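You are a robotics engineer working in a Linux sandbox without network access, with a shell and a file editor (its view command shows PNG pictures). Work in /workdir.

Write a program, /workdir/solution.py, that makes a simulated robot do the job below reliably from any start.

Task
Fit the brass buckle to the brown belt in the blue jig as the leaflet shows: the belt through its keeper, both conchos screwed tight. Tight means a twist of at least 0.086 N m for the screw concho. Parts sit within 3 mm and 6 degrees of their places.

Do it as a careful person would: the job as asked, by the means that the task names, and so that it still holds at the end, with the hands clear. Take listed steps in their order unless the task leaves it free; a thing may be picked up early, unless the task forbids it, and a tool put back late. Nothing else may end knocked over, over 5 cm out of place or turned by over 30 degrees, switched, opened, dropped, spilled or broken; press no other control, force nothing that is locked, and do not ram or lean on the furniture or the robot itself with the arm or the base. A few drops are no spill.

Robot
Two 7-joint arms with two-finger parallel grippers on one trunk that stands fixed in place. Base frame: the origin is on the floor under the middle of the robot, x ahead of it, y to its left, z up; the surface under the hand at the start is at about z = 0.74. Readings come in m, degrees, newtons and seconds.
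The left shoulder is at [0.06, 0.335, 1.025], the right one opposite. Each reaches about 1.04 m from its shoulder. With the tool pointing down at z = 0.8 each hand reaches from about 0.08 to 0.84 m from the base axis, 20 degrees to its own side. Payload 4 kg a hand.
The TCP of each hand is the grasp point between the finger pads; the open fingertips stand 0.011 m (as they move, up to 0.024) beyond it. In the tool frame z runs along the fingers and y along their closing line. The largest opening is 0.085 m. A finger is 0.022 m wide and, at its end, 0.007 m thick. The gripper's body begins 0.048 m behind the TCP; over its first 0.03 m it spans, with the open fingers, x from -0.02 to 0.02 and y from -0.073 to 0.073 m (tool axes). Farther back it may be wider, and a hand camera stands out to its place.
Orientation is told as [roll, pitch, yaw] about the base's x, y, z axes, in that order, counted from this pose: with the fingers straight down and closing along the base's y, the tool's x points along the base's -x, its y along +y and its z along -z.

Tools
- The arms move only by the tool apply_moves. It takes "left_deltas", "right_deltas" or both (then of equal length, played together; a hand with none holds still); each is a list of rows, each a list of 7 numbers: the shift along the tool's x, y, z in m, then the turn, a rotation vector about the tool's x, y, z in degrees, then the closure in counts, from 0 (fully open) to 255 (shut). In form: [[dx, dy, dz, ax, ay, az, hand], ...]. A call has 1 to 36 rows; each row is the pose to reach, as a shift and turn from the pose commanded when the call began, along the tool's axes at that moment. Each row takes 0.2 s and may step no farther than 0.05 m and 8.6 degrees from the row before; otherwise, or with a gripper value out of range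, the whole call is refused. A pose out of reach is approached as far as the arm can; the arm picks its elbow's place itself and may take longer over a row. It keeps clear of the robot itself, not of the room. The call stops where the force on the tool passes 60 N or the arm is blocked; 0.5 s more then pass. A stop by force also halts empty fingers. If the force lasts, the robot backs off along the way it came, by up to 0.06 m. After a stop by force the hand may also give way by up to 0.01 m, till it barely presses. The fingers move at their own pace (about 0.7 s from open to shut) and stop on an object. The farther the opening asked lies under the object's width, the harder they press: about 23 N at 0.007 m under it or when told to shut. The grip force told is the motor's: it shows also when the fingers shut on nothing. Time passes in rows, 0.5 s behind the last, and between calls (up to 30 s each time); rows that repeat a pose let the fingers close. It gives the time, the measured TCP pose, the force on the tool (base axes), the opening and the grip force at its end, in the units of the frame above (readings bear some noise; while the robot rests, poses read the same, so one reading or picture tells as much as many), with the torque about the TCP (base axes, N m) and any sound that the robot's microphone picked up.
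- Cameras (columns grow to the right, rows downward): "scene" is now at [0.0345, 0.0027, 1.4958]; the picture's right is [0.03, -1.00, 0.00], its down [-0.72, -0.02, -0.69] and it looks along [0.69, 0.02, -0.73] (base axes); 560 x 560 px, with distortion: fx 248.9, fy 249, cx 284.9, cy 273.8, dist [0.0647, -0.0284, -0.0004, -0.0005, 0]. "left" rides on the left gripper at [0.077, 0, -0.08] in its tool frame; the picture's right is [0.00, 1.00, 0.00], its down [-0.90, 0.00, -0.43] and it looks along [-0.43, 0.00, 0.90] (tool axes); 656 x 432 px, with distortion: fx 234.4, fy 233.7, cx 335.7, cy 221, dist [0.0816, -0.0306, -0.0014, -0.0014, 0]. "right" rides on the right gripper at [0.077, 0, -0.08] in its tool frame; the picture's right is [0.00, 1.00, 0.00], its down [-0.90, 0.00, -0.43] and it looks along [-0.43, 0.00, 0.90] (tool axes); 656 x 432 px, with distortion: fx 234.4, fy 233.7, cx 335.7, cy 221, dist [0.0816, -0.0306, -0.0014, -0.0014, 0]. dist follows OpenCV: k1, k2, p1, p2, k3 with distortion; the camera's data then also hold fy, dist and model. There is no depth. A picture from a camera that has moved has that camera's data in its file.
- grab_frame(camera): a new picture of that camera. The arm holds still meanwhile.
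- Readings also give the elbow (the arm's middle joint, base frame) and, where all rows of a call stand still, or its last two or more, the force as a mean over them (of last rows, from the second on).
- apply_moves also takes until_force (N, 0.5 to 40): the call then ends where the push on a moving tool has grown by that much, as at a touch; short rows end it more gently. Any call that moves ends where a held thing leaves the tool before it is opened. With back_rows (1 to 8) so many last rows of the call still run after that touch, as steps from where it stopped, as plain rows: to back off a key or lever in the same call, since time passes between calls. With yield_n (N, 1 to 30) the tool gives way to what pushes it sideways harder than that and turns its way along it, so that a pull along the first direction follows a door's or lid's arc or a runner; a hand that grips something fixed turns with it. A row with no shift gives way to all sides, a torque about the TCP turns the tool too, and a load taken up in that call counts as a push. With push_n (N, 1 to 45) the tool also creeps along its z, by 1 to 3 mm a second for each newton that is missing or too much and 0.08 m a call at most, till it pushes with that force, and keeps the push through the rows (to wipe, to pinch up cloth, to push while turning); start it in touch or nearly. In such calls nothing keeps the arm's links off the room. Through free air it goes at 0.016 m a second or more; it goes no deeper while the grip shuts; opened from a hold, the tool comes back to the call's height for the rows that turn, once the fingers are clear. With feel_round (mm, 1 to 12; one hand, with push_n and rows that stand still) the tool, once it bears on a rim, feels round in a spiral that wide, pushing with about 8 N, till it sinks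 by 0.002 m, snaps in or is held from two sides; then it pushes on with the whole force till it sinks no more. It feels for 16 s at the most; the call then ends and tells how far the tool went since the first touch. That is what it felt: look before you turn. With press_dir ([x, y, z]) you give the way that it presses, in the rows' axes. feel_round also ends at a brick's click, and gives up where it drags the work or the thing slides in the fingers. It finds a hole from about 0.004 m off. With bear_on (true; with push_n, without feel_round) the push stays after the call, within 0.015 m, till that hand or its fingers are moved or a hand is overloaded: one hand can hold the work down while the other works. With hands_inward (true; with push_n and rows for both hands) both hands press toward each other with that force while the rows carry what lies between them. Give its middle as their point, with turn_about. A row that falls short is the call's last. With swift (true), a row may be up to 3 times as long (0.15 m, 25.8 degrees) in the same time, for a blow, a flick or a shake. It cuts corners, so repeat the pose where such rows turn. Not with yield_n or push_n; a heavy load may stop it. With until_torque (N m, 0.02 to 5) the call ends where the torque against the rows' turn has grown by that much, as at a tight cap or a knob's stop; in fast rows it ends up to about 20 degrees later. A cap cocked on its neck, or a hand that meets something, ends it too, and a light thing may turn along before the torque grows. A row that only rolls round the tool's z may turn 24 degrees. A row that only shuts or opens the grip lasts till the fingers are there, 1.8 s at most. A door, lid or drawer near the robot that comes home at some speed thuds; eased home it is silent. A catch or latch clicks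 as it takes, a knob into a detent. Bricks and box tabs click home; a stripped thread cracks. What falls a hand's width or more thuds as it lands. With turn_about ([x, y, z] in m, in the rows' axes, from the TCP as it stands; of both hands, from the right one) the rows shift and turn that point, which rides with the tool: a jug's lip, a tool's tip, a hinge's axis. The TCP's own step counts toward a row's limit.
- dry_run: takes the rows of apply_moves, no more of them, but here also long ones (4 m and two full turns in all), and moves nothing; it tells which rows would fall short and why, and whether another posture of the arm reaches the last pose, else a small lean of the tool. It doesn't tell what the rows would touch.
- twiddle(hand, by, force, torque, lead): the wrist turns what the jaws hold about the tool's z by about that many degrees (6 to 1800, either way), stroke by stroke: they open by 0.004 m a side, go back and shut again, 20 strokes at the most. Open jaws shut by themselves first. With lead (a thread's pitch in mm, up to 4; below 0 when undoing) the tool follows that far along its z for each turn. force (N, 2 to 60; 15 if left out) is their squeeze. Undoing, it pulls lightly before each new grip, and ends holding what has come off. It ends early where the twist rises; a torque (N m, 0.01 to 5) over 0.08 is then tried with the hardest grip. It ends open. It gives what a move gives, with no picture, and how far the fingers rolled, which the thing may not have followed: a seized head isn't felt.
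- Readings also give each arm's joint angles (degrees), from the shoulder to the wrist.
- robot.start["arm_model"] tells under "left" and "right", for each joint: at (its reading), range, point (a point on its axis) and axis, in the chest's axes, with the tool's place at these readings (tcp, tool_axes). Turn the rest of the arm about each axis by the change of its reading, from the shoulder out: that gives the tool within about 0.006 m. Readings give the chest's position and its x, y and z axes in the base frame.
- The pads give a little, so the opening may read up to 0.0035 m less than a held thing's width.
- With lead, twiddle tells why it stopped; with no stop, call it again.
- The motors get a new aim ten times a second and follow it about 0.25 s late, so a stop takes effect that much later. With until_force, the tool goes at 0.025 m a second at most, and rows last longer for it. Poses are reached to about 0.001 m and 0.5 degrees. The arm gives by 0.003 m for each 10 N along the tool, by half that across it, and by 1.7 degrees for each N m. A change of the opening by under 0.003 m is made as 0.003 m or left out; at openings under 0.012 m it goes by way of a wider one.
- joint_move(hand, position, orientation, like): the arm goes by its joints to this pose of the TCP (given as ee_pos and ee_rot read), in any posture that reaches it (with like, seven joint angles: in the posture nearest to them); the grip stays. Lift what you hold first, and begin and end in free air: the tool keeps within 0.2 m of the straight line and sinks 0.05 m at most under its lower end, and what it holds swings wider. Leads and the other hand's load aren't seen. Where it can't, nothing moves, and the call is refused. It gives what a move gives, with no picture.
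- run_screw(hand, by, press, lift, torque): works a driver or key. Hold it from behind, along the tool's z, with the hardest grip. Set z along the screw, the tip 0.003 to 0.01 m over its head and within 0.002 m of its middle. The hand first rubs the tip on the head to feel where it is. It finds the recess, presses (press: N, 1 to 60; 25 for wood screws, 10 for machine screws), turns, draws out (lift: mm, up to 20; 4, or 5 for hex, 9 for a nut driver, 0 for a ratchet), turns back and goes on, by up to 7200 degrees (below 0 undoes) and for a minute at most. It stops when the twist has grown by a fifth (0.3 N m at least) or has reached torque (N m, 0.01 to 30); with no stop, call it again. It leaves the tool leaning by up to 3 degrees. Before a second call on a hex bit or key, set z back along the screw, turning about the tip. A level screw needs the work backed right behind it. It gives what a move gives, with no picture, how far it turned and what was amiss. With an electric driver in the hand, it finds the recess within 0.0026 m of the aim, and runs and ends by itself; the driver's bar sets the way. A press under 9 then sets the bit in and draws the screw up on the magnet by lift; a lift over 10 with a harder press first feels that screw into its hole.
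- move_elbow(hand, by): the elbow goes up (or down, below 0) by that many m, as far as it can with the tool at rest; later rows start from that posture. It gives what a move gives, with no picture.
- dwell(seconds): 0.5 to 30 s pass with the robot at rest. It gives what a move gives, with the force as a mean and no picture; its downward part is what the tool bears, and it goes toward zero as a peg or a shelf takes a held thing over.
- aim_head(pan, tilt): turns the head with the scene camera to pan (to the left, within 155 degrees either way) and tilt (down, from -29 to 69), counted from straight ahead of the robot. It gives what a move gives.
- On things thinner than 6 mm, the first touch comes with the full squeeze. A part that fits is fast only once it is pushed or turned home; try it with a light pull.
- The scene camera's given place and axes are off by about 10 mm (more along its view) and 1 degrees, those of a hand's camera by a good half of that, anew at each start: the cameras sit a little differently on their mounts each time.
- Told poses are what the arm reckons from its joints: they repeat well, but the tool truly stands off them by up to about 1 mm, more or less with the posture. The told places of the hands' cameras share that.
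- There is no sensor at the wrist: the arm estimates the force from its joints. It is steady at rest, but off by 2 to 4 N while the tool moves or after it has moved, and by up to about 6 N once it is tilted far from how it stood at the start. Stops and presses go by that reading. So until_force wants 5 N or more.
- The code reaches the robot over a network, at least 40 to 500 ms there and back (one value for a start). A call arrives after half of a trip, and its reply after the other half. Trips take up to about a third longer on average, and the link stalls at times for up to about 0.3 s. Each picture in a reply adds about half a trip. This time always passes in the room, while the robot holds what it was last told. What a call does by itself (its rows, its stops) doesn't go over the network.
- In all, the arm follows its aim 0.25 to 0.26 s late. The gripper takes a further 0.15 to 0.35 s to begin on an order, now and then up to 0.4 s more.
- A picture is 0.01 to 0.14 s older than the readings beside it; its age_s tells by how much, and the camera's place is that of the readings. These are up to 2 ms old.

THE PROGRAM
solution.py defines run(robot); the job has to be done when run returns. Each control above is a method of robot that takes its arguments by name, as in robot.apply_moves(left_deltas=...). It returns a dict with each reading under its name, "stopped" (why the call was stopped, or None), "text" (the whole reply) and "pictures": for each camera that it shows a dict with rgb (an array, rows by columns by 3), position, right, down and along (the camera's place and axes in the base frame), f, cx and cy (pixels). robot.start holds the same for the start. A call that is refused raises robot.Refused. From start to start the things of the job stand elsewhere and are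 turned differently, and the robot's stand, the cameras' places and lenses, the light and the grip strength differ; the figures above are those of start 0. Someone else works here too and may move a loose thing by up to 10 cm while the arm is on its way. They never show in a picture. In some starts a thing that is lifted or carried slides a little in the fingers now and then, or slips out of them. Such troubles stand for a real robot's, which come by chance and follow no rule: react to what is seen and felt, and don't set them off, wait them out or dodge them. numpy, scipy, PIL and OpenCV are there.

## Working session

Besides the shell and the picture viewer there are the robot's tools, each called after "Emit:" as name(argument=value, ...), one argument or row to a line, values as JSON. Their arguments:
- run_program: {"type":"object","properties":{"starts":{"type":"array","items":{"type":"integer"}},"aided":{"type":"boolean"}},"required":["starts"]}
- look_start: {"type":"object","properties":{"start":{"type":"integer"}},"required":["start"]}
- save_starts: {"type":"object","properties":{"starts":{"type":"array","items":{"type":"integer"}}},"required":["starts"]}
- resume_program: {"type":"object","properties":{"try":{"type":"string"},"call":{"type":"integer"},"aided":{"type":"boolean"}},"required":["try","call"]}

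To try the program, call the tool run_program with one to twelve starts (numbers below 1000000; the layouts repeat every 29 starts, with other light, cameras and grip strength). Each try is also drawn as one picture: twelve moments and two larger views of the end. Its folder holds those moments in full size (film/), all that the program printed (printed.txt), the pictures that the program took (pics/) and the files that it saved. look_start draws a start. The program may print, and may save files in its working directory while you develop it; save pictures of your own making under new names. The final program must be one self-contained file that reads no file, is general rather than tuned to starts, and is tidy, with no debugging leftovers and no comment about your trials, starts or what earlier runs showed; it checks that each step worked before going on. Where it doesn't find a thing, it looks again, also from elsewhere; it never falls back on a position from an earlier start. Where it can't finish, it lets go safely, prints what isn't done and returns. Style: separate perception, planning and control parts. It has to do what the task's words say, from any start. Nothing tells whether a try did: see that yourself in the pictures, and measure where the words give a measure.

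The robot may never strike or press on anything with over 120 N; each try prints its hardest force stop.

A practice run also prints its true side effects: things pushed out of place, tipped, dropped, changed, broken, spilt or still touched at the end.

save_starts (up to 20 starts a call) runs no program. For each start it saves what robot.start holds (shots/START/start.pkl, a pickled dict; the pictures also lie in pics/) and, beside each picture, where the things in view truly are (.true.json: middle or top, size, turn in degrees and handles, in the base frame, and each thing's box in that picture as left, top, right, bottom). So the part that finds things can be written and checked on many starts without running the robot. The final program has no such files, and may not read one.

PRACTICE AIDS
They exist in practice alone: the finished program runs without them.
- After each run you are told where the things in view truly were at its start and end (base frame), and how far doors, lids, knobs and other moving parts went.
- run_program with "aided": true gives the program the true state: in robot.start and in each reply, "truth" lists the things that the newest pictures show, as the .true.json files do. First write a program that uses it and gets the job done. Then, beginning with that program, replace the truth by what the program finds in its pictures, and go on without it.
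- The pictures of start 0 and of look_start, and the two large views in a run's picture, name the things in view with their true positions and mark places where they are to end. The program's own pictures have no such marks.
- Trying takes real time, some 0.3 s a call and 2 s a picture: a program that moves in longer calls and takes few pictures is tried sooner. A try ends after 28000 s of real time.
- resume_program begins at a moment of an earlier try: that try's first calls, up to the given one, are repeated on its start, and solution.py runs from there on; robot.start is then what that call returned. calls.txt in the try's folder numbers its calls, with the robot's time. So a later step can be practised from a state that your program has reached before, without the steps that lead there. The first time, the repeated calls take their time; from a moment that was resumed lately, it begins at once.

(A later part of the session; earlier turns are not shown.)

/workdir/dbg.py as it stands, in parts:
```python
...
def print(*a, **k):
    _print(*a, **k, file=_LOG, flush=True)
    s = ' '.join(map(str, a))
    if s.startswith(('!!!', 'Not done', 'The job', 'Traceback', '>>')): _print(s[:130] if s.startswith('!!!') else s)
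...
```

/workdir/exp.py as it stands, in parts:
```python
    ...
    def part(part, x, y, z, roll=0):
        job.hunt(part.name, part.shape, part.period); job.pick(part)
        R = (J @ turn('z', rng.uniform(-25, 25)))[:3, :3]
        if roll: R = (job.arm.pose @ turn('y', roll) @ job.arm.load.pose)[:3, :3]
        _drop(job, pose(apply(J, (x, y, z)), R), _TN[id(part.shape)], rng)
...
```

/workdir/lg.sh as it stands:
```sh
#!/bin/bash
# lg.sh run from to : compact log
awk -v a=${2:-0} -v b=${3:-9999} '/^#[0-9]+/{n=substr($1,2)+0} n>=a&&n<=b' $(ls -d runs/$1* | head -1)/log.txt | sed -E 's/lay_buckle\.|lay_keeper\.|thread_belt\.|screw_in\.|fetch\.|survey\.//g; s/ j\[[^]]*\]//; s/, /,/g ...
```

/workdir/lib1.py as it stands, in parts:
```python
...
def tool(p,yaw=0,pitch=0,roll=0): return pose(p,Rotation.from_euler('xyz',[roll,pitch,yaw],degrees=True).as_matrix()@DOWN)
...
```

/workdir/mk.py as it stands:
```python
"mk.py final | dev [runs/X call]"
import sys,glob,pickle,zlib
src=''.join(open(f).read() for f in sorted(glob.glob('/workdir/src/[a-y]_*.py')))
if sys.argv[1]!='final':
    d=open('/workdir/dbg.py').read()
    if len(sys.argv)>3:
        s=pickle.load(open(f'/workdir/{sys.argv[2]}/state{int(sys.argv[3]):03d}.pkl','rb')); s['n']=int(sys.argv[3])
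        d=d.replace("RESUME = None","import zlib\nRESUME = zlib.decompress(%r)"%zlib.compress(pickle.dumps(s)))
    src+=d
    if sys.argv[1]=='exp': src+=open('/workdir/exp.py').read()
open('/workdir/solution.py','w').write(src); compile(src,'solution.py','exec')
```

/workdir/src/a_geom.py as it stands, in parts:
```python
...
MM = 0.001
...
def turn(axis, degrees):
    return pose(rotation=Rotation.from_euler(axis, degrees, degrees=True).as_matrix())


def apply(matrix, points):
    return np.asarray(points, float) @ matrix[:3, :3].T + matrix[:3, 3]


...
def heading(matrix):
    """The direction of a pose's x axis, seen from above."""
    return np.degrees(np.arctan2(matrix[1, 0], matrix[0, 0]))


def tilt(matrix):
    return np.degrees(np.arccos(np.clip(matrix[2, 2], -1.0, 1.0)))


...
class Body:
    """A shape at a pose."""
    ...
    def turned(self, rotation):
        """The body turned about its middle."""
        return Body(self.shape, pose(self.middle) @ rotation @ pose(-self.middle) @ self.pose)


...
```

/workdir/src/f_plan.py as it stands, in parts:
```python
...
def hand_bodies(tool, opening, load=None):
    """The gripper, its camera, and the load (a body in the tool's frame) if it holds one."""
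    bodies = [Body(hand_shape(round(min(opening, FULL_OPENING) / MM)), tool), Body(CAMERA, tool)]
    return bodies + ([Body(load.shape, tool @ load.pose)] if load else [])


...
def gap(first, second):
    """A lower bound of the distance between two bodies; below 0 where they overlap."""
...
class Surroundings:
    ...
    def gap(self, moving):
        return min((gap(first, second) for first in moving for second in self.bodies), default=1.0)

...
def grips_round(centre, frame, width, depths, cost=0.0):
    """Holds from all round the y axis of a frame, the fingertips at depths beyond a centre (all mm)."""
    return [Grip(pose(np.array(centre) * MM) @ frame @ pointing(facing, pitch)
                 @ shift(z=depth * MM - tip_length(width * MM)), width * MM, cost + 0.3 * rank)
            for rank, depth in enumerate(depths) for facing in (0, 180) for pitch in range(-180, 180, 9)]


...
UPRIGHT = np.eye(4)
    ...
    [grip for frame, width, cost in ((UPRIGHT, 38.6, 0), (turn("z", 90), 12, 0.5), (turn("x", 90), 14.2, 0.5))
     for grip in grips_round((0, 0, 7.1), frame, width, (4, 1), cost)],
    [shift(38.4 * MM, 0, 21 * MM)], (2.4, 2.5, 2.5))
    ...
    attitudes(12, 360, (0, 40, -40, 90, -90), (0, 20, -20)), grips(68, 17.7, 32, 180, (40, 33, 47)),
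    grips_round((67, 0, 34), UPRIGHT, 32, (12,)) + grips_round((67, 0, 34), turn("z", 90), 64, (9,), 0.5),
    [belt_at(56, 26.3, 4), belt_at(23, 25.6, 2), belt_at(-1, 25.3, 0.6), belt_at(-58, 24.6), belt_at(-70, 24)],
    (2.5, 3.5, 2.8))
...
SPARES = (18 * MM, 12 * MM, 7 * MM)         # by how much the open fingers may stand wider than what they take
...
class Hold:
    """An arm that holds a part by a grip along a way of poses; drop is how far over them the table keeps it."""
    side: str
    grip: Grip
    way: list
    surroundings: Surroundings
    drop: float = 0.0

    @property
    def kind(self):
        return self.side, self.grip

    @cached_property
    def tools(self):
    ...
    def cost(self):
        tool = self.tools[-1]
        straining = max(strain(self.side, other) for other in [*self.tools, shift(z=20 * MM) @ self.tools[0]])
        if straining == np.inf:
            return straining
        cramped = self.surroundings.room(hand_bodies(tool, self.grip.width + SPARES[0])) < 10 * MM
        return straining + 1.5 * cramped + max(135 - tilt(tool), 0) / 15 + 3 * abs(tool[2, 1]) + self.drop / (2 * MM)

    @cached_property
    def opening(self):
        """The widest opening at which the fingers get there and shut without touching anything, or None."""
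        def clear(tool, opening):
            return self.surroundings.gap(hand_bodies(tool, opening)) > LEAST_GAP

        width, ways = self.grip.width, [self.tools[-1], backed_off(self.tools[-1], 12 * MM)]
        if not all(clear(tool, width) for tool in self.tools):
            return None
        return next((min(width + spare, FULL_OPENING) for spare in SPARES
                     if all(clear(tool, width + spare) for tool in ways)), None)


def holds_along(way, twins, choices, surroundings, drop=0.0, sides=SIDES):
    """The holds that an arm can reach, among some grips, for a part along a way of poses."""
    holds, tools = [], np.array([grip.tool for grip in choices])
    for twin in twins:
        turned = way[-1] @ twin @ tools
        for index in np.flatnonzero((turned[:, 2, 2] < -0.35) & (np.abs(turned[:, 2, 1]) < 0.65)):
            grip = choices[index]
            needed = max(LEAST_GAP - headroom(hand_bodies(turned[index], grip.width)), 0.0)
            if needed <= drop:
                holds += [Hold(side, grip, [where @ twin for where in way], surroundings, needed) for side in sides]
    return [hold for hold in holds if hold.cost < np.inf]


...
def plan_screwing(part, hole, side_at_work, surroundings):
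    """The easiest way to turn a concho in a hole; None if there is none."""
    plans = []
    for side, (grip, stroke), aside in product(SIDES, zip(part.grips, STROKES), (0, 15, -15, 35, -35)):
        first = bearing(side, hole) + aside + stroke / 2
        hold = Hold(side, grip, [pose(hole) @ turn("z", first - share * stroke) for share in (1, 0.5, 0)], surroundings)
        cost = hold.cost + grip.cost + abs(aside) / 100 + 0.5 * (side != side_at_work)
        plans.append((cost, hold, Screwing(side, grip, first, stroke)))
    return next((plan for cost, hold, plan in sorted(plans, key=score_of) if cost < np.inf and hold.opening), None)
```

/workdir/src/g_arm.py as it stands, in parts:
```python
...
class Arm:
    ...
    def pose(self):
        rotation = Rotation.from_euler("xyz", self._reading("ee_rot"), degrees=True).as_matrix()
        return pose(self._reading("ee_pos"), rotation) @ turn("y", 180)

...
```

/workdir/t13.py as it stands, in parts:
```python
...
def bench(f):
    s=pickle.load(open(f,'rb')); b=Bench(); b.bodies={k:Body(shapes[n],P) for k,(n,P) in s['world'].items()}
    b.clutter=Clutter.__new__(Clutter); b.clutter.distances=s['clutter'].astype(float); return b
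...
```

```bash
cd /workdir && python3 - <<'E'
def sub(f,a,b,cnt=1):
    s=open(f).read(); assert a in s,(f,a); open(f,'w').write(s.replace(a,b,cnt))
f='src/f_plan.py'
sub(f,'''        return straining + 1.5 * cramped + max(135 - tilt(tool), 0) / 15 + 3 * abs(tool[2, 1]) + self.drop / (2 * MM)
''','''        leaning = (180 - tilt(tool)) / 120 + max(135 - tilt(tool), 0) / 20 + 3 * abs(tool[2, 1])
        camera_low = 6 * max(-tool[2, 0] - 0.4, 0)
        return straining + 1.5 * cramped + leaning + camera_low + self.drop / (2 * MM)
''')
sub(f,'''        for index in np.flatnonzero((turned[:, 2, 2] < -0.35) & (np.abs(turned[:, 2, 1]) < 0.65)):
''','''        camera, closing, fingers = turned[:, 2, :3].T
        for index in np.flatnonzero((camera > -0.6) & (np.abs(closing) < 0.65) & (fingers < -0.35)):
''')
E
export OMP_NUM_THREADS=1; python3 t13.py 3 runs/018_start0/state106.pkl 100;  python3 t13.py 2 runs/018_start0/state074.pkl 0 100 200 290; python3 t13.py 1 runs/018_start0/state045.pkl 0 100; python3 t13.py 0 runs/020_start1/state027.pkl 0 100 200 290
```

```text
rest0 yaw100 [r s62 p-23 r0 w22 c0.3 d0 > r s0 p14 r0 w22 c0.1 d0 t0] 0s
rest1 yaw100 [l s-10 p10 r0 w22 c0.1 d0 > l s-6 p10 r0 w22 c0.1 d0 t0] 0s
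rest2 yaw100 [l s-53 p36 r-0 w22 c0.6 d0 > l s-25 p-17 r0 w22 c0.2 d0 t37] [r s70 p-23 r0 w22 c0.3 d0 > r s0 p14 r0 w22 c0.1 d0 t0] 12s
rest3 yaw100 [r s36 p-27 r0 w22 c0.6 d0 > r s110 p63 r0 w22 c1.9 d0 t90] [r s-115 p36 r-0 w22 c0.6 d0 > r s46 p-17 r0 w22 c0.2 d0 t37] [l s-49 p-23 r0 w22 c0.3 d0 > l s-7 p14 r0 w22 c0.2 d0 t0] 24s
rest0 yaw0 [r s-22 p0 r0 w32 c0.1 d0 > r s-91 p0 r0 w32 c0.2 d0 t0] [r s108 p40 r0 w32 c0.7 d0 > r s88 p40 r0 w32 c0.6 d0 t0] 3s
rest0 yaw100 [r s-128 p40 r0 w32 c0.7 d0 > r s88 p40 r0 w32 c0.6 d0 t0] 0s
rest0 yaw200 [l s66 p0 r0 w32 c0.2 d0 > l s14 p0 r0 w32 c0.0 d0 t0] [r s-67 p40 r0 w32 c0.6 d0 > r s88 p40 r0 w32 c0.6 d0 t0] 3s
rest0 yaw290 [r s113 p40 r0 w32 c0.7 d0 > r s88 p40 r0 w32 c0.6 d0 t0] 0s
rest1 yaw0 NONE 3s
rest1 yaw100 [r s-17 p-27 r0 w64 c1.1 d0 > r s59 p63 r0 w64 c2.5 d0 t0] [r s-67 p40 r0 w32 c0.6 d0 > r s88 p40 r0 w32 c0.6 d0 t0] 3s
rest1 yaw200 [r s64 p-36 r0 w64 c3.0 d0 > r s57 p54 r0 w64 c1.5 d0 t0] [r s-67 p40 r0 w32 c0.6 d0 > r s88 p40 r0 w32 c0.6 d0 t0] 3s
rest1 yaw290 [l s-105 p-27 r0 w64 c0.8 d0 > l s132 p63 r0 w64 c2.5 d0 t0] [r s-67 p40 r0 w32 c0.6 d0 > r s88 p40 r0 w32 c0.6 d0 t0] 3s
rest2 yaw0 NONE 3s
rest2 yaw100 [l s-117 p-36 r0 w64 c3.1 d0 > l s89 p54 r0 w64 c1.4 d0 t0] [r s108 p40 r0 w32 c0.7 d0 > r s88 p40 r0 w32 c0.6 d0 t0] 3s
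rest2 yaw200 [r s114 p54 r-0 w64 c2.0 d0 > r s134 p-36 r0 w64 c3.2 d0 t0] [r s79 p40 r0 w32 c0.7 d0 > r s88 p40 r0 w32 c0.6 d0 t0] 3s
rest2 yaw290 [r s2 p-27 r0 w64 c0.6 d0 > r s65 p63 r0 w64 c1.7 d0 t0] [l s11 p0 r0 w32 c0.0 d0 > l s-26 p0 r0 w32 c0.1 d0 t0] [r s108 p40 r0 w32 c0.7 d0 > r s88 p40 r0 w32 c0.6 d0 t0] 6s
rest0 yaw0 [r s-28 p12 r0 w39 c0.2 d0 > r s71 p12 r0 w39 c0.3 d0 t0] 0s
rest0 yaw100 [r s87 p20 r0 w39 c0.4 d0 > r s74 p20 r0 w39 c0.4 d0 t0] 0s
rest1 yaw0 NONE 3s
rest1 yaw100 NONE 3s
rest0 yaw0 NONE 3s
rest0 yaw100 [l s-35 p-18 r0 w46 c0.2 d0 > l s81 p-18 r0 w46 c0.3 d0 t0] [l s-93 p12 r0 w46 c0.4 d0 > l s-83 p12 r0 w46 c0.3 d0 t0] 3s
rest0 yaw200 [l s-131 p12 r0 w46 c0.5 d0 > l s-83 p12 r0 w46 c0.3 d0 t0] 0s
rest0 yaw290 NONE 3s
```

```bash
cd /workdir && python3 - <<'E'
def sub(f,a,b,cnt=1):
    s=open(f).read(); assert a in s,(f,a); open(f,'w').write(s.replace(a,b,cnt))
f='src/f_plan.py'
sub(f,"frame, width, (4, 1), cost)]","frame, width, (4, 0), cost)]")
sub(f,'''    grips_round((67, 0, 34), UPRIGHT, 32, (12,)) + grips_round((67, 0, 34), turn("z", 90), 64, (9,), 0.5),
''','''    grips_round((67, 0, 34), UPRIGHT, 32, (12,)) + [
        grip for angle in (0, 45, 90) for grip in grips_round(
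            (67, 0, 34), turn("y", angle) @ turn("z", 90), 64.5, (9, 0), 0.5 + angle / 90)],
''')
sub(f,'''    side: str
    grip: Grip
    way: list
''','''    part: Part
    side: str
    grip: Grip
    way: list
''')
sub(f,'''        if not all(clear(tool, width) for tool in self.tools):
            return None
''','''        fingers = hand_bodies(self.grip.tool, width + SPARES[-1])[0]
        if gap(fingers, Body(self.part.shape, UPRIGHT)) < 0 or not all(clear(tool, width) for tool in self.tools):
            return None
''')
sub(f,"def holds_along(way, twins, choices,","def holds_along(part, way, choices,")
sub(f,"    for twin in twins:\n","    for twin in part.twins:\n")
sub(f,'''                holds += [Hold(side, grip, [where @ twin for where in way], surroundings, needed) for side in sides]''',
'''                poses = [where @ twin for where in way]
                holds += [Hold(part, side, grip, poses, surroundings, needed) for side in sides]''')
s=open(f).read()
for a in ('[stop]','[start]','track'): s=s.replace(f'holds_along({a}, part.twins,',f'holds_along(part, {a},')
s=s.replace('''        hold = Hold(side, grip, [pose(hole) @ turn("z", first - share * stroke) for share in (1, 0.5, 0)], surroundings)''',
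'''        way = [pose(hole) @ turn("z", first - share * stroke) for share in (1, 0.5, 0)]
        hold = Hold(part, side, grip, way, surroundings)''')
open(f,'w').write(s)
E
export OMP_NUM_THREADS=1; python3 t13.py 2 runs/018_start0/state074.pkl 0 40 180; python3 t13.py 1 runs/018_start0/state045.pkl 0 100; python3 - <<'E'
from t13 import *
b=bench('runs/020_start1/state027.pkl')
for k,x in b.bodies.items(): print(k,(apply(inverse(b.jig),x.middle)*1e3).round(),round(heading(x.pose)))
E
```

```text
rest0 yaw0 [r s-22 p0 r0 w32 c0.1 d0 > r s-91 p0 r0 w32 c0.2 d0 t0] [r s108 p40 r0 w32 c0.7 d0 > r s88 p40 r0 w32 c0.6 d0 t0] 5s
rest0 yaw40 [l s-105 p0 r0 w32 c0.3 d0 > l s14 p0 r0 w32 c0.0 d0 t0] [r s-67 p40 r0 w32 c0.6 d0 > r s88 p40 r0 w32 c0.6 d0 t0] 5s
rest0 yaw180 [r s-42 p33 r0 w32 c1.7 d0 > r s85 p33 r0 w32 c0.6 d0 t0] 0s
rest1 yaw0 [r s-94 p-36 r0 w64 c1.6 d0 > r s57 p54 r0 w64 c1.5 d0 t0] [r s-67 p40 r0 w32 c0.6 d0 > r s88 p40 r0 w32 c0.6 d0 t0] 5s
rest1 yaw40 [r s-61 p-36 r0 w64 c1.6 d0 > r s57 p54 r0 w64 c1.5 d0 t0] [r s-67 p40 r0 w32 c0.6 d0 > r s88 p40 r0 w32 c0.6 d0 t0] 5s
rest1 yaw180 [r s46 p-36 r0 w64 c3.0 d0 > r s57 p54 r0 w64 c1.5 d0 t0] [r s-67 p40 r0 w32 c0.6 d0 > r s88 p40 r0 w32 c0.6 d0 t0] 5s
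rest2 yaw0 [l s113 p-36 r0 w64 c1.6 d0 > l s89 p54 r0 w64 c1.3 d0 t0] [r s108 p40 r0 w32 c0.7 d0 > r s88 p40 r0 w32 c0.6 d0 t0] 5s
rest2 yaw40 [l s159 p-36 r0 w64 c2.6 d0 > l s89 p54 r0 w64 c1.3 d0 t0] [r s108 p40 r0 w32 c0.7 d0 > r s88 p40 r0 w32 c0.6 d0 t0] 5s
rest2 yaw180 [l s-37 p-27 r0 w64 c3.0 d0 > l s91 p63 r0 w64 c3.7 d0 t0] [r s108 p40 r0 w32 c0.7 d0 > r s88 p40 r0 w32 c0.6 d0 t0] 5s
rest0 yaw0 [r s-28 p12 r0 w39 c0.2 d0 > r s71 p12 r0 w39 c0.3 d0 t0] 0s
rest0 yaw100 [r s87 p20 r0 w39 c0.4 d0 > r s74 p20 r0 w39 c0.4 d0 t0] 0s
rest1 yaw0 [r s-20 p-27 r0 w39 c0.6 d0 > r s102 p63 r0 w39 c3.2 d3 t180] [r s82 p12 r0 w39 c0.3 d0 > r s71 p12 r0 w39 c0.3 d0 t0] 3s
rest1 yaw100 [r s-89 p-27 r-0 w39 c0.7 d0 > r s102 p63 r0 w39 c3.2 d3 t180] [r s82 p12 r0 w39 c0.3 d0 > r s71 p12 r0 w39 c0.3 d0 t0] 3s
jig [ 0.  0. 13.] -91
belt [  46. -170.   33.] -108
holder [241.  -5.   8.] 87
buckle [-151. -144.    6.] 135
keeper [-282.  -79.    7.] 123
```

```bash
cd /workdir && python3 mk.py dev
```

```text
(no output)
```

Emit:
run_program(
  starts=[3,4],
  aided=true,
)

```text
start 3: the program ran to its end; ended at 749 s after 237 calls; force stops 0; side effects: none; picture: runs/023_start3/film.png
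truly, at the start (base frame, m): brass buckle middle [0.788, 0.283, 0.744], turned -172.0 degrees; belt keeper middle [0.583, 0.129, 0.747], turned 67.0 degrees; drilled belt strap middle [0.561, -0.13, 0.773], turned -124.0 degrees; screw concho middle [0.705, -0.214, 0.758], turned -90.0 degrees; screw concho middle [0.705, -0.266, 0.758], turned -90.0 degrees; thumb nut middle [0.605, 0.475, 0.747], turned -90.0 degrees; drive punch middle [0.77, 0.423, 0.782], turned -90.0 degrees; brass buckle prong middle [0.832, 0.289, 0.751], turned to -0.0 degrees (shut 0.0, open 75.0)
truly, at the end (base frame, m): brass buckle middle [0.705, 0.052, 0.765], turned -89.0 degrees; belt keeper middle [0.705, -0.038, 0.769], turned 90.0 degrees; drilled belt strap middle [0.705, -0.029, 0.797], turned -90.0 degrees; screw concho middle [0.705, 0.042, 0.77], turned 26.0 degrees; screw concho middle [0.705, -0.002, 0.77], turned 33.0 degrees; thumb nut middle [0.605, 0.55, 0.747], turned -90.0 degrees; thumb nut middle [0.605, 0.475, 0.747], turned -90.0 degrees; drive punch middle [0.77, 0.567, 0.782], turned -90.0 degrees; drive punch middle [0.77, 0.531, 0.782], turned -90.0 degrees; drive punch middle [0.77, 0.495, 0.782], turned -90.0 degrees; drive punch middle [0.77, 0.423, 0.782], turned -90.0 degrees
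truly, parts that move: brass buckle prong turns from 0 (shut) to 75 (open) degrees: -0 at the start, -0 to -0 on the way, -0 at the end
!!! TROUBLE at 38: stopped in row 11 (left hand): the held thing left the tool; the commanded pose is now the measured one
!!! TROUBLE at 61: stopped in row 4 (left hand): the held thing left the tool; the commanded pose is now the measured one
!!! TROUBLE at 100: the keeper is no longer where it was seen
The job is done.

start 4: the program ran to its end; ended at 707 s after 304 calls; force stops 0; side effects: none; picture: runs/023_start4/film.png
truly, at the start (base frame, m): brass buckle middle [0.537, 0.115, 0.744], turned -80.0 degrees; belt keeper middle [0.79, -0.019, 0.747], turned -94.0 degrees; drilled belt strap middle [0.547, -0.123, 0.773], turned -123.0 degrees; screw concho middle [0.705, -0.214, 0.758], turned -90.0 degrees; screw concho middle [0.705, -0.266, 0.758], turned -90.0 degrees; brass buckle prong middle [0.529, 0.159, 0.751], turned to -0.0 degrees (shut 0.0, open 75.0)
truly, at the end (base frame, m): brass buckle middle [0.706, 0.052, 0.764], turned -90.0 degrees; belt keeper middle [0.705, -0.038, 0.769], turned -90.0 degrees; drilled belt strap middle [0.705, -0.03, 0.797], turned -90.0 degrees; screw concho middle [0.706, 0.042, 0.771], turned 3.0 degrees; screw concho middle [0.705, -0.266, 0.758], turned -90.0 degrees; thumb nut middle [0.605, 0.55, 0.747], turned -90.0 degrees; thumb nut middle [0.605, 0.475, 0.747], turned -90.0 degrees; stop pin middle [0.68, 0.545, 0.761], turned -90.0 degrees; drive punch middle [0.77, 0.567, 0.782], turned -90.0 degrees; drive punch middle [0.77, 0.531, 0.782], turned -90.0 degrees; drive punch middle [0.77, 0.495, 0.782], turned -90.0 degrees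; drive punch middle [0.77, 0.459, 0.782], turned -90.0 degrees; drive punch middle [0.77, 0.423, 0.782], turned -90.0 degrees
truly, parts that move: brass buckle prong turns from 0 (shut) to 75 (open) degrees: -0 at the start, -0 to -0 on the way, -0 at the end
!!! TROUBLE at 88: stopped in row 5 (right hand): the held thing left the tool; the commanded pose is now the measured one
!!! TROUBLE at 156: stopped in row 5 (right hand): the held thing left the tool; the commanded pose is now the measured one
!!! TROUBLE at 166: stopped in row 5 (right hand): the held thing left the tool; the commanded pose is now the measured one
!!! TROUBLE at 176: stopped in row 5 (right hand): the held thing left the tool; the commanded pose is now the measured one
!!! TROUBLE at 186: stopped in row 5 (right hand): the held thing left the tool; the commanded pose is now the measured one
!!! TROUBLE at 196: stopped in row 5 (right hand): the held thing left the tool; the commanded pose is now the measured one
!!! TROUBLE at 206: stopped in row 5 (right hand): the held thing left the tool; the commanded pose is now the measured one
!!! TROUBLE at 216: stopped in row 5 (right hand): the held thing left the tool; the commanded pose is now the measured one
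!!! TROUBLE at 229: stopped in row 7 (right hand): the held thing left the tool; the commanded pose is now the measured one
!!! TROUBLE at 239: stopped in row 6 (right hand): the held thing left the tool; the commanded pose is now the measured one
!!! TROUBLE at 249: stopped in row 5 (right hand): the held thing left the tool; the commanded pose is now the measured one
!!! TROUBLE at 259: stopped in row 6 (right hand): the held thing left the tool; the commanded pose is now the measured one
!!! TROUBLE at 272: stopped in row 15 (right hand): the held thing left the tool; the commanded pose is now the measured one
!!! TROUBLE at 282: stopped in row 5 (right hand): the held thing left the tool; the commanded pose is now the measured one
!!! TROUBLE at 292: stopped in row 4 (right hand): the held thing left the tool; the commanded pose is now the measured one
!!! TROUBLE at 302: stopped in row 5 (right hand): the held thing left the tool; the commanded pose is now the measured one
Not done: the first concho is not screwed tight.
Not done: the second concho is not screwed tight.
```

```bash
cd /workdir; W=210 ./lg.sh 023_start4 134 168 | cut -c1-210
```

```text
#134 319s r review.view_of.travel [627.3,-30.4,876.4] [0.1,19.8,-152.0] F[-0.4,-2.1,-0.3] o59.5/0
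     fit  jig m0.99 c0.84 [704.1,-0.4,739.7] h-89.8 t0.2 moved 0.8/0.1
     fit  buckle m0.86 c0.86 [704.2,51.3,759.6] h-89.8 t0.1 moved 0.1/0.2 | true [0.705,0.052] z0.76 h-90.0 t0
     fit  keeper m0.84 c0.92 [704.1,-38.6,760.8] h-89.9 t0.1 moved 0.5/0.3 | true [0.705,-0.038] z0.761 h-90.0 t0
     fit  belt m0.99 c0.92 [704.2,-30.4,763.6] h-89.8 t0.2 moved 0.4/0.2 | true [0.705,-0.029] z0.764 h-90.0 t0
=== STEP after call 135: move_on first concho
     plan first concho FINAL[r f0 p10 r-0 w22/40 c0.1 d0 [703.5,-214.6,756.1] h0.2 t0.0][r f30 p10 r0 w22/40 c0.3 d0 [704.1,41.7,770.6] h30.2 t0.2] 0s
#137 326s r move_on.pick.travel [700.8,-215.0,806.1] [0.0,9.7,-179.8] F[1.1,-1.6,0.4] o39.6/0
     fit  holder m0.76 c0.82 [704.1,-241.0,740.5] h90.3 t0.3 moved 0.7/0.3
     fit  concho m1.00 c0.96 [704.3,-214.6,756.4] h0.3 t0.3 moved 0.6/0.0 | true [0.705,-0.214] z0.749 h-90.0 t0
     again [704.3,-214.6,756.4] h0.3 t0.3 | true [0.705,-0.214] z0.749 h-90.0 t0
#139 328s r move_on.pick.move [702.1,-214.1,806.4] [0.4,10.3,-179.7] F[-1.3,-2.6,-1.7] o39.6/0
#140 331s r move_on.pick.feel [702.2,-214.8,783.2] [0.5,10.2,-179.7] F[-0.7,-0.6,0.3] o39.6/0
     short -0.3
#142 334s r move_on.set_concho.carry.move [702.4,-215.0,802.1] [-0.1,10.2,-179.8] F[-0.1,-0.5,-1.7] o22.0/26
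#143 339s r move_on.set_concho.carry.travel [702.4,41.0,815.8] [0.3,9.9,-149.9] F[1.0,-1.1,0.5] o22.0/27
     held concho m0.70 [704.3,41.8,788.3] h30.0 t0.6 d[0.5,0.1,-0.3] | true [0.705,0.042] z0.781 h-60.0 t0
     fit  jig m0.93 c0.84 [704.9,-0.5,740.1] h-89.8 t0.2 moved 0.9/0.2
#145 343s r move_on.set_concho.line_up.move [703.5,40.8,805.9] [-0.2,10.0,-149.6] F[-0.7,-1.8,0.3] o22.0/27
     held concho m0.87 [705.1,42.0,778.4] h30.4 t0.5 d[0.3,0.1,-0.3] | true [0.705,0.042] z0.771 h-60.0 t0
     fit  jig m0.92 c0.85 [705.0,-0.3,740.1] h-89.8 t0.2 moved 0.2/0.1
#147 346s r move_on.set_concho.line_up.move [702.6,40.2,805.3] [0.7,10.7,-149.5] F[-1.0,-0.7,-1.4] o22.0/27
#148 349s r move_on.set_concho.sink.touch_down.feel [702.4,40.1,798.1] [0.4,10.6,-149.6] F[0.4,-0.3,1.2] o22.0/27 stopped in row 12 (right hand): force
     short -0.7
#150 352s r move_on.rise.move [702.1,40.3,832.8] [0.4,10.6,-149.6] F[1.6,-2.0,0.1] o31.6/0
     fit  jig m0.94 c0.85 [705.0,-0.6,739.9] h-89.9 t0.1 moved 0.3/0.2
     fit  concho m1.00 c0.99 [704.8,41.2,770.9] h29.7 t0.0 moved 0.4/0.5 | true [0.705,0.042] z0.763 h-60.0 t0
=== STEP after call 151: turn_tight first concho
     plan screwing ('right',18,80,100)
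#152 357s r turn_tight.travel [704.5,38.4,819.1] [-0.1,17.8,-100.5] F[0.3,-0.8,-1.3] o31.6/0
     fit  jig m0.85 c0.71 [705.1,-0.1,739.8] h-89.8 t0.2 moved 0.5/0.1
#154 359s r turn_tight.move [704.8,38.0,813.0] [-0.1,17.8,-100.0] F[0.5,1.1,0.6] o31.6/0
#155 361s r turn_tight.feel [704.9,38.9,799.0] [0.1,18.1,-99.9] F[-0.2,-2.4,0.2] o31.6/0
     short 0.4
#156 364s r turn_tight [705.7,37.8,805.6] [0.3,18.4,-123.5] F[-1.1,-1.2,-0.5] o0.0/22 stopped in row 5 (right hand): the held thing left the tool; the commanded pose is now the measured one
!!! TROUBLE at 156: stopped in row 5 (right hand): the held thing left the tool; the commanded pose is now the measured one
stopped in row 5 (right hand): the held thing left the tool; the commanded pose is now the measured one
=== STEP after call 156: recover
#157 366s r recover.free_hand.rise.move [706.1,38.4,835.5] [0.3,18.5,-123.5] F[-1.2,-2.8,-1.5] o30.8/0
=== STEP after call 157: review
#159 370s r review.view_of.travel [627.1,-31.8,876.7] [-0.1,20.1,-152.2] F[0.6,-1.9,-0.8] o60.1/0
     fit  jig m0.98 c0.83 [704.2,-0.2,739.5] h-89.8 t0.1 moved 1.1/0.1
     fit  buckle m0.94 c0.88 [704.7,51.5,759.3] h-89.8 t0.1 moved 0.5/0.1 | true [0.706,0.052] z0.76 h-90.0 t0
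     fit  keeper m0.87 c0.92 [704.3,-38.4,760.4] h-89.5 t0.0 moved 0.2/0.3 | true [0.705,-0.038] z0.761 h-90.0 t0
     fit  belt m0.96 c0.91 [704.6,-31.7,763.7] h-90.4 t0.2 moved 1.6/0.7 | true [0.705,-0.031] z0.764 h-90.0 t0
=== STEP after call 160: turn_tight first concho
     plan screwing ('right',18,80,100)
#162 378s r turn_tight.travel [704.0,38.1,817.7] [-0.1,17.8,-100.1] F[-2.0,-2.3,-0.9] o30.8/0
     fit  jig m0.84 c0.71 [705.0,0.2,740.0] h-89.8 t0.1 moved 1.0/0.0
#164 380s r turn_tight.move [705.1,38.3,813.5] [-0.1,17.8,-100.1] F[-1.2,-0.7,0.4] o30.8/0
#165 382s r turn_tight.feel [705.2,38.9,799.0] [-0.1,17.8,-100.1] F[-0.4,0.9,-0.4] o30.8/0
     short 0.3
#166 384s r turn_tight [705.9,37.4,805.2] [0.1,18.4,-123.6] F[0.3,-1.1,-0.8] o0.0/21 stopped in row 5 (right hand): the held thing left the tool; the commanded pose is now the measured one
!!! TROUBLE at 166: stopped in row 5 (right hand): the held thing left the tool; the commanded pose is now the measured one
stopped in row 5 (right hand): the held thing left the tool; the commanded pose is now the measured one
=== STEP after call 166: recover
#167 386s r recover.free_hand.rise.move [705.9,37.5,834.9] [0.1,18.4,-123.6] F[0.8,-0.1,-2.8] o30.8/0
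=== STEP after call 167: review
```

```bash
cd /workdir && grep -E "turn_tight|screwing" runs/023_start3/log.txt | grep -v LOOK | sed -E 's/ j\[[^]]*\]//; s/, /,/g' | cut -c1-200 | head -24; grep -E "turn_tight" runs/020_start2/log.txt | sed -E 's/ j\[[^]]*\]//; s/, /,/g' | cut -c1-140 | head -3;  grep -E "turn_tight \[" runs/023_start4/log.txt | sed -E 's/, /,/g' | cut -c1-140; grep -E "^15[3-7]" runs/023_start4/calls.txt | cut -c1-300
```

```text
=== STEP after call 176: turn_tight first concho
     plan screwing ('right',18,80,100)
#177 444s r turn_tight.travel [704.1,39.0,818.2] [0.0,18.0,-100.0] F[1.6,0.0,2.2] o30.4/0
#179 446s r turn_tight.move [705.1,39.2,813.3] [0.0,18.0,-100.0] F[1.2,-0.4,3.3] o30.4/0
#180 448s r turn_tight.feel [704.9,39.7,798.9] [0.0,18.0,-100.0] F[2.2,-0.6,3.4] o30.4/0
#181 456s r turn_tight [704.7,40.2,798.1] [-0.2,17.9,-100.1] F[1.0,0.5,1.4] o31.2/0
#182 463s r turn_tight [704.6,39.9,798.6] [0.2,17.9,-99.7] F[2.2,0.1,1.3] o31.2/0
#183 470s r turn_tight [704.4,39.7,798.1] [0.3,18.0,-100.0] F[1.2,-1.4,-0.2] o31.6/0
#184 478s r turn_tight [704.8,39.0,798.1] [-0.1,18.1,-99.8] F[2.4,-0.1,0.8] o31.2/0
#185 485s r turn_tight [704.5,39.2,797.0] [0.0,18.3,-100.1] F[1.5,0.2,0.6] o31.6/0
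#186 492s r turn_tight [703.7,39.8,796.8] [0.1,18.1,-99.8] F[1.0,-0.9,1.1] o31.2/0
#187 500s r turn_tight [705.5,38.8,797.8] [-0.1,17.8,-100.0] F[1.7,0.1,0.3] o31.2/0
#188 507s r turn_tight [704.6,39.7,796.7] [0.0,17.9,-99.9] F[1.5,-0.4,0.2] o31.6/0
#189 514s r turn_tight [704.1,40.7,796.8] [0.2,18.0,-100.0] F[1.8,-0.1,-0.3] o31.6/0
#190 522s r turn_tight [705.2,38.8,797.2] [0.0,17.9,-100.0] F[1.1,0.1,2.3] o31.2/0
#191 529s r turn_tight [704.5,39.8,795.2] [-0.2,18.1,-100.0] F[1.8,0.6,0.3] o31.2/0
#192 536s r turn_tight [704.1,40.1,796.2] [0.1,18.2,-99.9] F[0.1,1.0,0.4] o31.6/0
#193 543s r turn_tight [704.1,39.1,795.1] [-0.3,17.8,-100.0] F[0.8,-0.7,0.7] o31.2/0
#194 550s r turn_tight [704.9,39.7,796.0] [0.0,17.8,-100.1] F[2.4,-0.1,0.7] o30.8/0
#195 554s r turn_tight.move [702.9,40.4,796.0] [-0.1,18.2,-139.8] F[1.2,-0.1,1.1] o30.8/0
#196 567s r turn_tight.twiddle [703.6,39.6,796.1] [-0.8,18.0,-141.9] F[1.1,-0.1,0.2] o32.4/0 fingers rolled: 1.0 strokes: 2 stopped: the twist at the wrist rose to the torque asked for
#197 571s r turn_tight.move [704.4,40.1,795.9] [0.2,18.1,-99.7] F[1.0,-0.2,0.8] o32.4/0
#198 573s r turn_tight.rise.move [704.4,39.7,820.9] [0.2,18.1,-99.7] F[2.1,0.0,-0.5] o32.4/0
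=== STEP after call 214: turn_tight second concho
#158 356s r screw_in.turn_tight [705.0,-60.9,797.2] [0.3,10.1,-96.9] F[0.9,0.8,-0.4] o31.3/0
#159 364s r screw_in.turn_tight [705.0,-59.9,798.1] [0.1,10.2,-97.3] F[-0.7,-0.7,-0.1] o31.3/0
#160 372s r screw_in.turn_tight [704.7,-60.8,796.3] [0.1,10.0,-97.0] F[-0.9,-0.3,1.3] o31.3/0
#156 364s r turn_tight [705.7,37.8,805.6] [0.3,18.4,-123.5] j[12,67,-40,52,34,54,14] F[-1.1,-1.2,-0.5] o0.0/22 stopped in row 5 (right hand)
#166 384s r turn_tight [705.9,37.4,805.2] [0.1,18.4,-123.6] j[12,68,-42,51,36,55,14] F[0.3,-1.1,-0.8] o0.0/21 stopped in row 5 (right hand):
#176 404s r turn_tight [706.3,37.5,805.4] [0.1,18.1,-123.3] j[11,68,-43,51,37,56,14] F[-0.8,-1.4,-1.0] o0.0/22 stopped in row 5 (right hand)
#186 425s r turn_tight [706.1,37.6,805.5] [0.1,18.3,-127.1] j[12,68,-43,52,38,54,8] F[-2.3,-2.2,-0.5] o0.0/22 stopped in row 5 (right hand):
#196 445s r turn_tight [705.7,37.7,805.2] [0.4,18.4,-125.3] j[11,68,-44,52,40,55,10] F[-2.4,-2.3,0.6] o0.0/22 stopped in row 5 (right hand):
#206 466s r turn_tight [705.4,37.7,805.2] [0.4,18.3,-123.7] j[11,69,-46,52,41,56,11] F[-0.7,-1.0,-1.4] o0.0/22 stopped in row 5 (right hand)
#216 486s r turn_tight [705.4,37.0,805.1] [0.2,18.2,-123.7] j[10,69,-47,51,41,56,11] F[-0.2,-1.8,-1.1] o0.0/21 stopped in row 5 (right hand)
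#226 512s r turn_tight [704.3,38.6,798.2] [-0.1,17.8,-99.7] j[10,75,-54,40,40,67,42] F[0.9,-2.6,-1.2] o31.6/0
#227 520s r turn_tight [705.2,38.9,797.9] [0.2,17.9,-99.7] j[10,75,-54,40,40,66,42] F[0.3,-1.3,-2.8] o31.6/0
#228 527s r turn_tight [705.6,37.9,796.7] [-0.1,18.3,-100.2] j[10,75,-55,40,42,66,41] F[1.0,-1.3,0.7] o30.8/0
#229 530s r turn_tight [704.9,38.2,805.3] [0.2,18.5,-141.8] j[14,66,-40,55,43,52,-12] F[-0.4,-1.6,-1.8] o0.0/22 stopped in row 7 (right hand
#239 550s r turn_tight [705.0,38.1,805.0] [0.5,18.1,-130.9] j[11,68,-46,53,45,55,1] F[-0.6,-1.4,-1.3] o0.0/22 stopped in row 6 (right hand):
#249 570s r turn_tight [705.8,38.5,804.9] [0.5,18.1,-125.1] j[10,70,-49,51,45,57,8] F[-0.7,-0.1,-0.8] o0.0/22 stopped in row 5 (right hand):
#259 591s r turn_tight [704.9,37.1,804.7] [0.0,18.1,-128.8] j[10,69,-49,52,46,56,3] F[-0.4,-0.8,-0.9] o0.0/22 stopped in row 6 (right hand):
#269 617s r turn_tight [705.7,38.6,798.3] [0.2,18.0,-99.8] j[10,76,-58,40,44,68,40] F[-0.6,-0.5,-0.6] o31.6/0
#270 624s r turn_tight [705.9,38.6,797.9] [0.1,18.2,-100.1] j[9,76,-58,40,45,67,40] F[-0.8,-1.1,0.1] o31.2/0
#271 632s r turn_tight [704.9,39.2,798.0] [-0.1,18.0,-99.9] j[10,76,-59,39,46,68,40] F[-0.8,-1.2,-1.5] o31.6/0
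#272 636s r turn_tight [705.6,43.0,806.0] [-0.7,18.5,173.9] j[25,66,-28,48,43,60,-60] F[-0.1,-1.1,-0.5] o0.0/22 stopped in row 15 (right han
#282 657s r turn_tight [705.6,37.8,803.9] [0.2,17.9,-127.2] j[10,70,-49,52,46,57,5] F[-0.4,-0.5,-1.3] o0.0/22 stopped in row 5 (right hand):
#292 678s r turn_tight [705.8,38.0,803.9] [0.4,18.1,-120.0] j[9,71,-52,50,46,59,14] F[0.9,-1.1,-0.7] o0.0/22 stopped in row 4 (right hand): 
#302 699s r turn_tight [705.8,37.4,803.7] [0.3,18.2,-123.2] j[9,70,-52,51,47,58,10] F[-0.5,-0.1,0.0] o0.0/22 stopped in row 5 (right hand): 
153 357.7 s grab_frame
154 359.4 s apply_moves
155 361.4 s apply_moves
156 363.9 s apply_moves
157 366.1 s apply_moves
```

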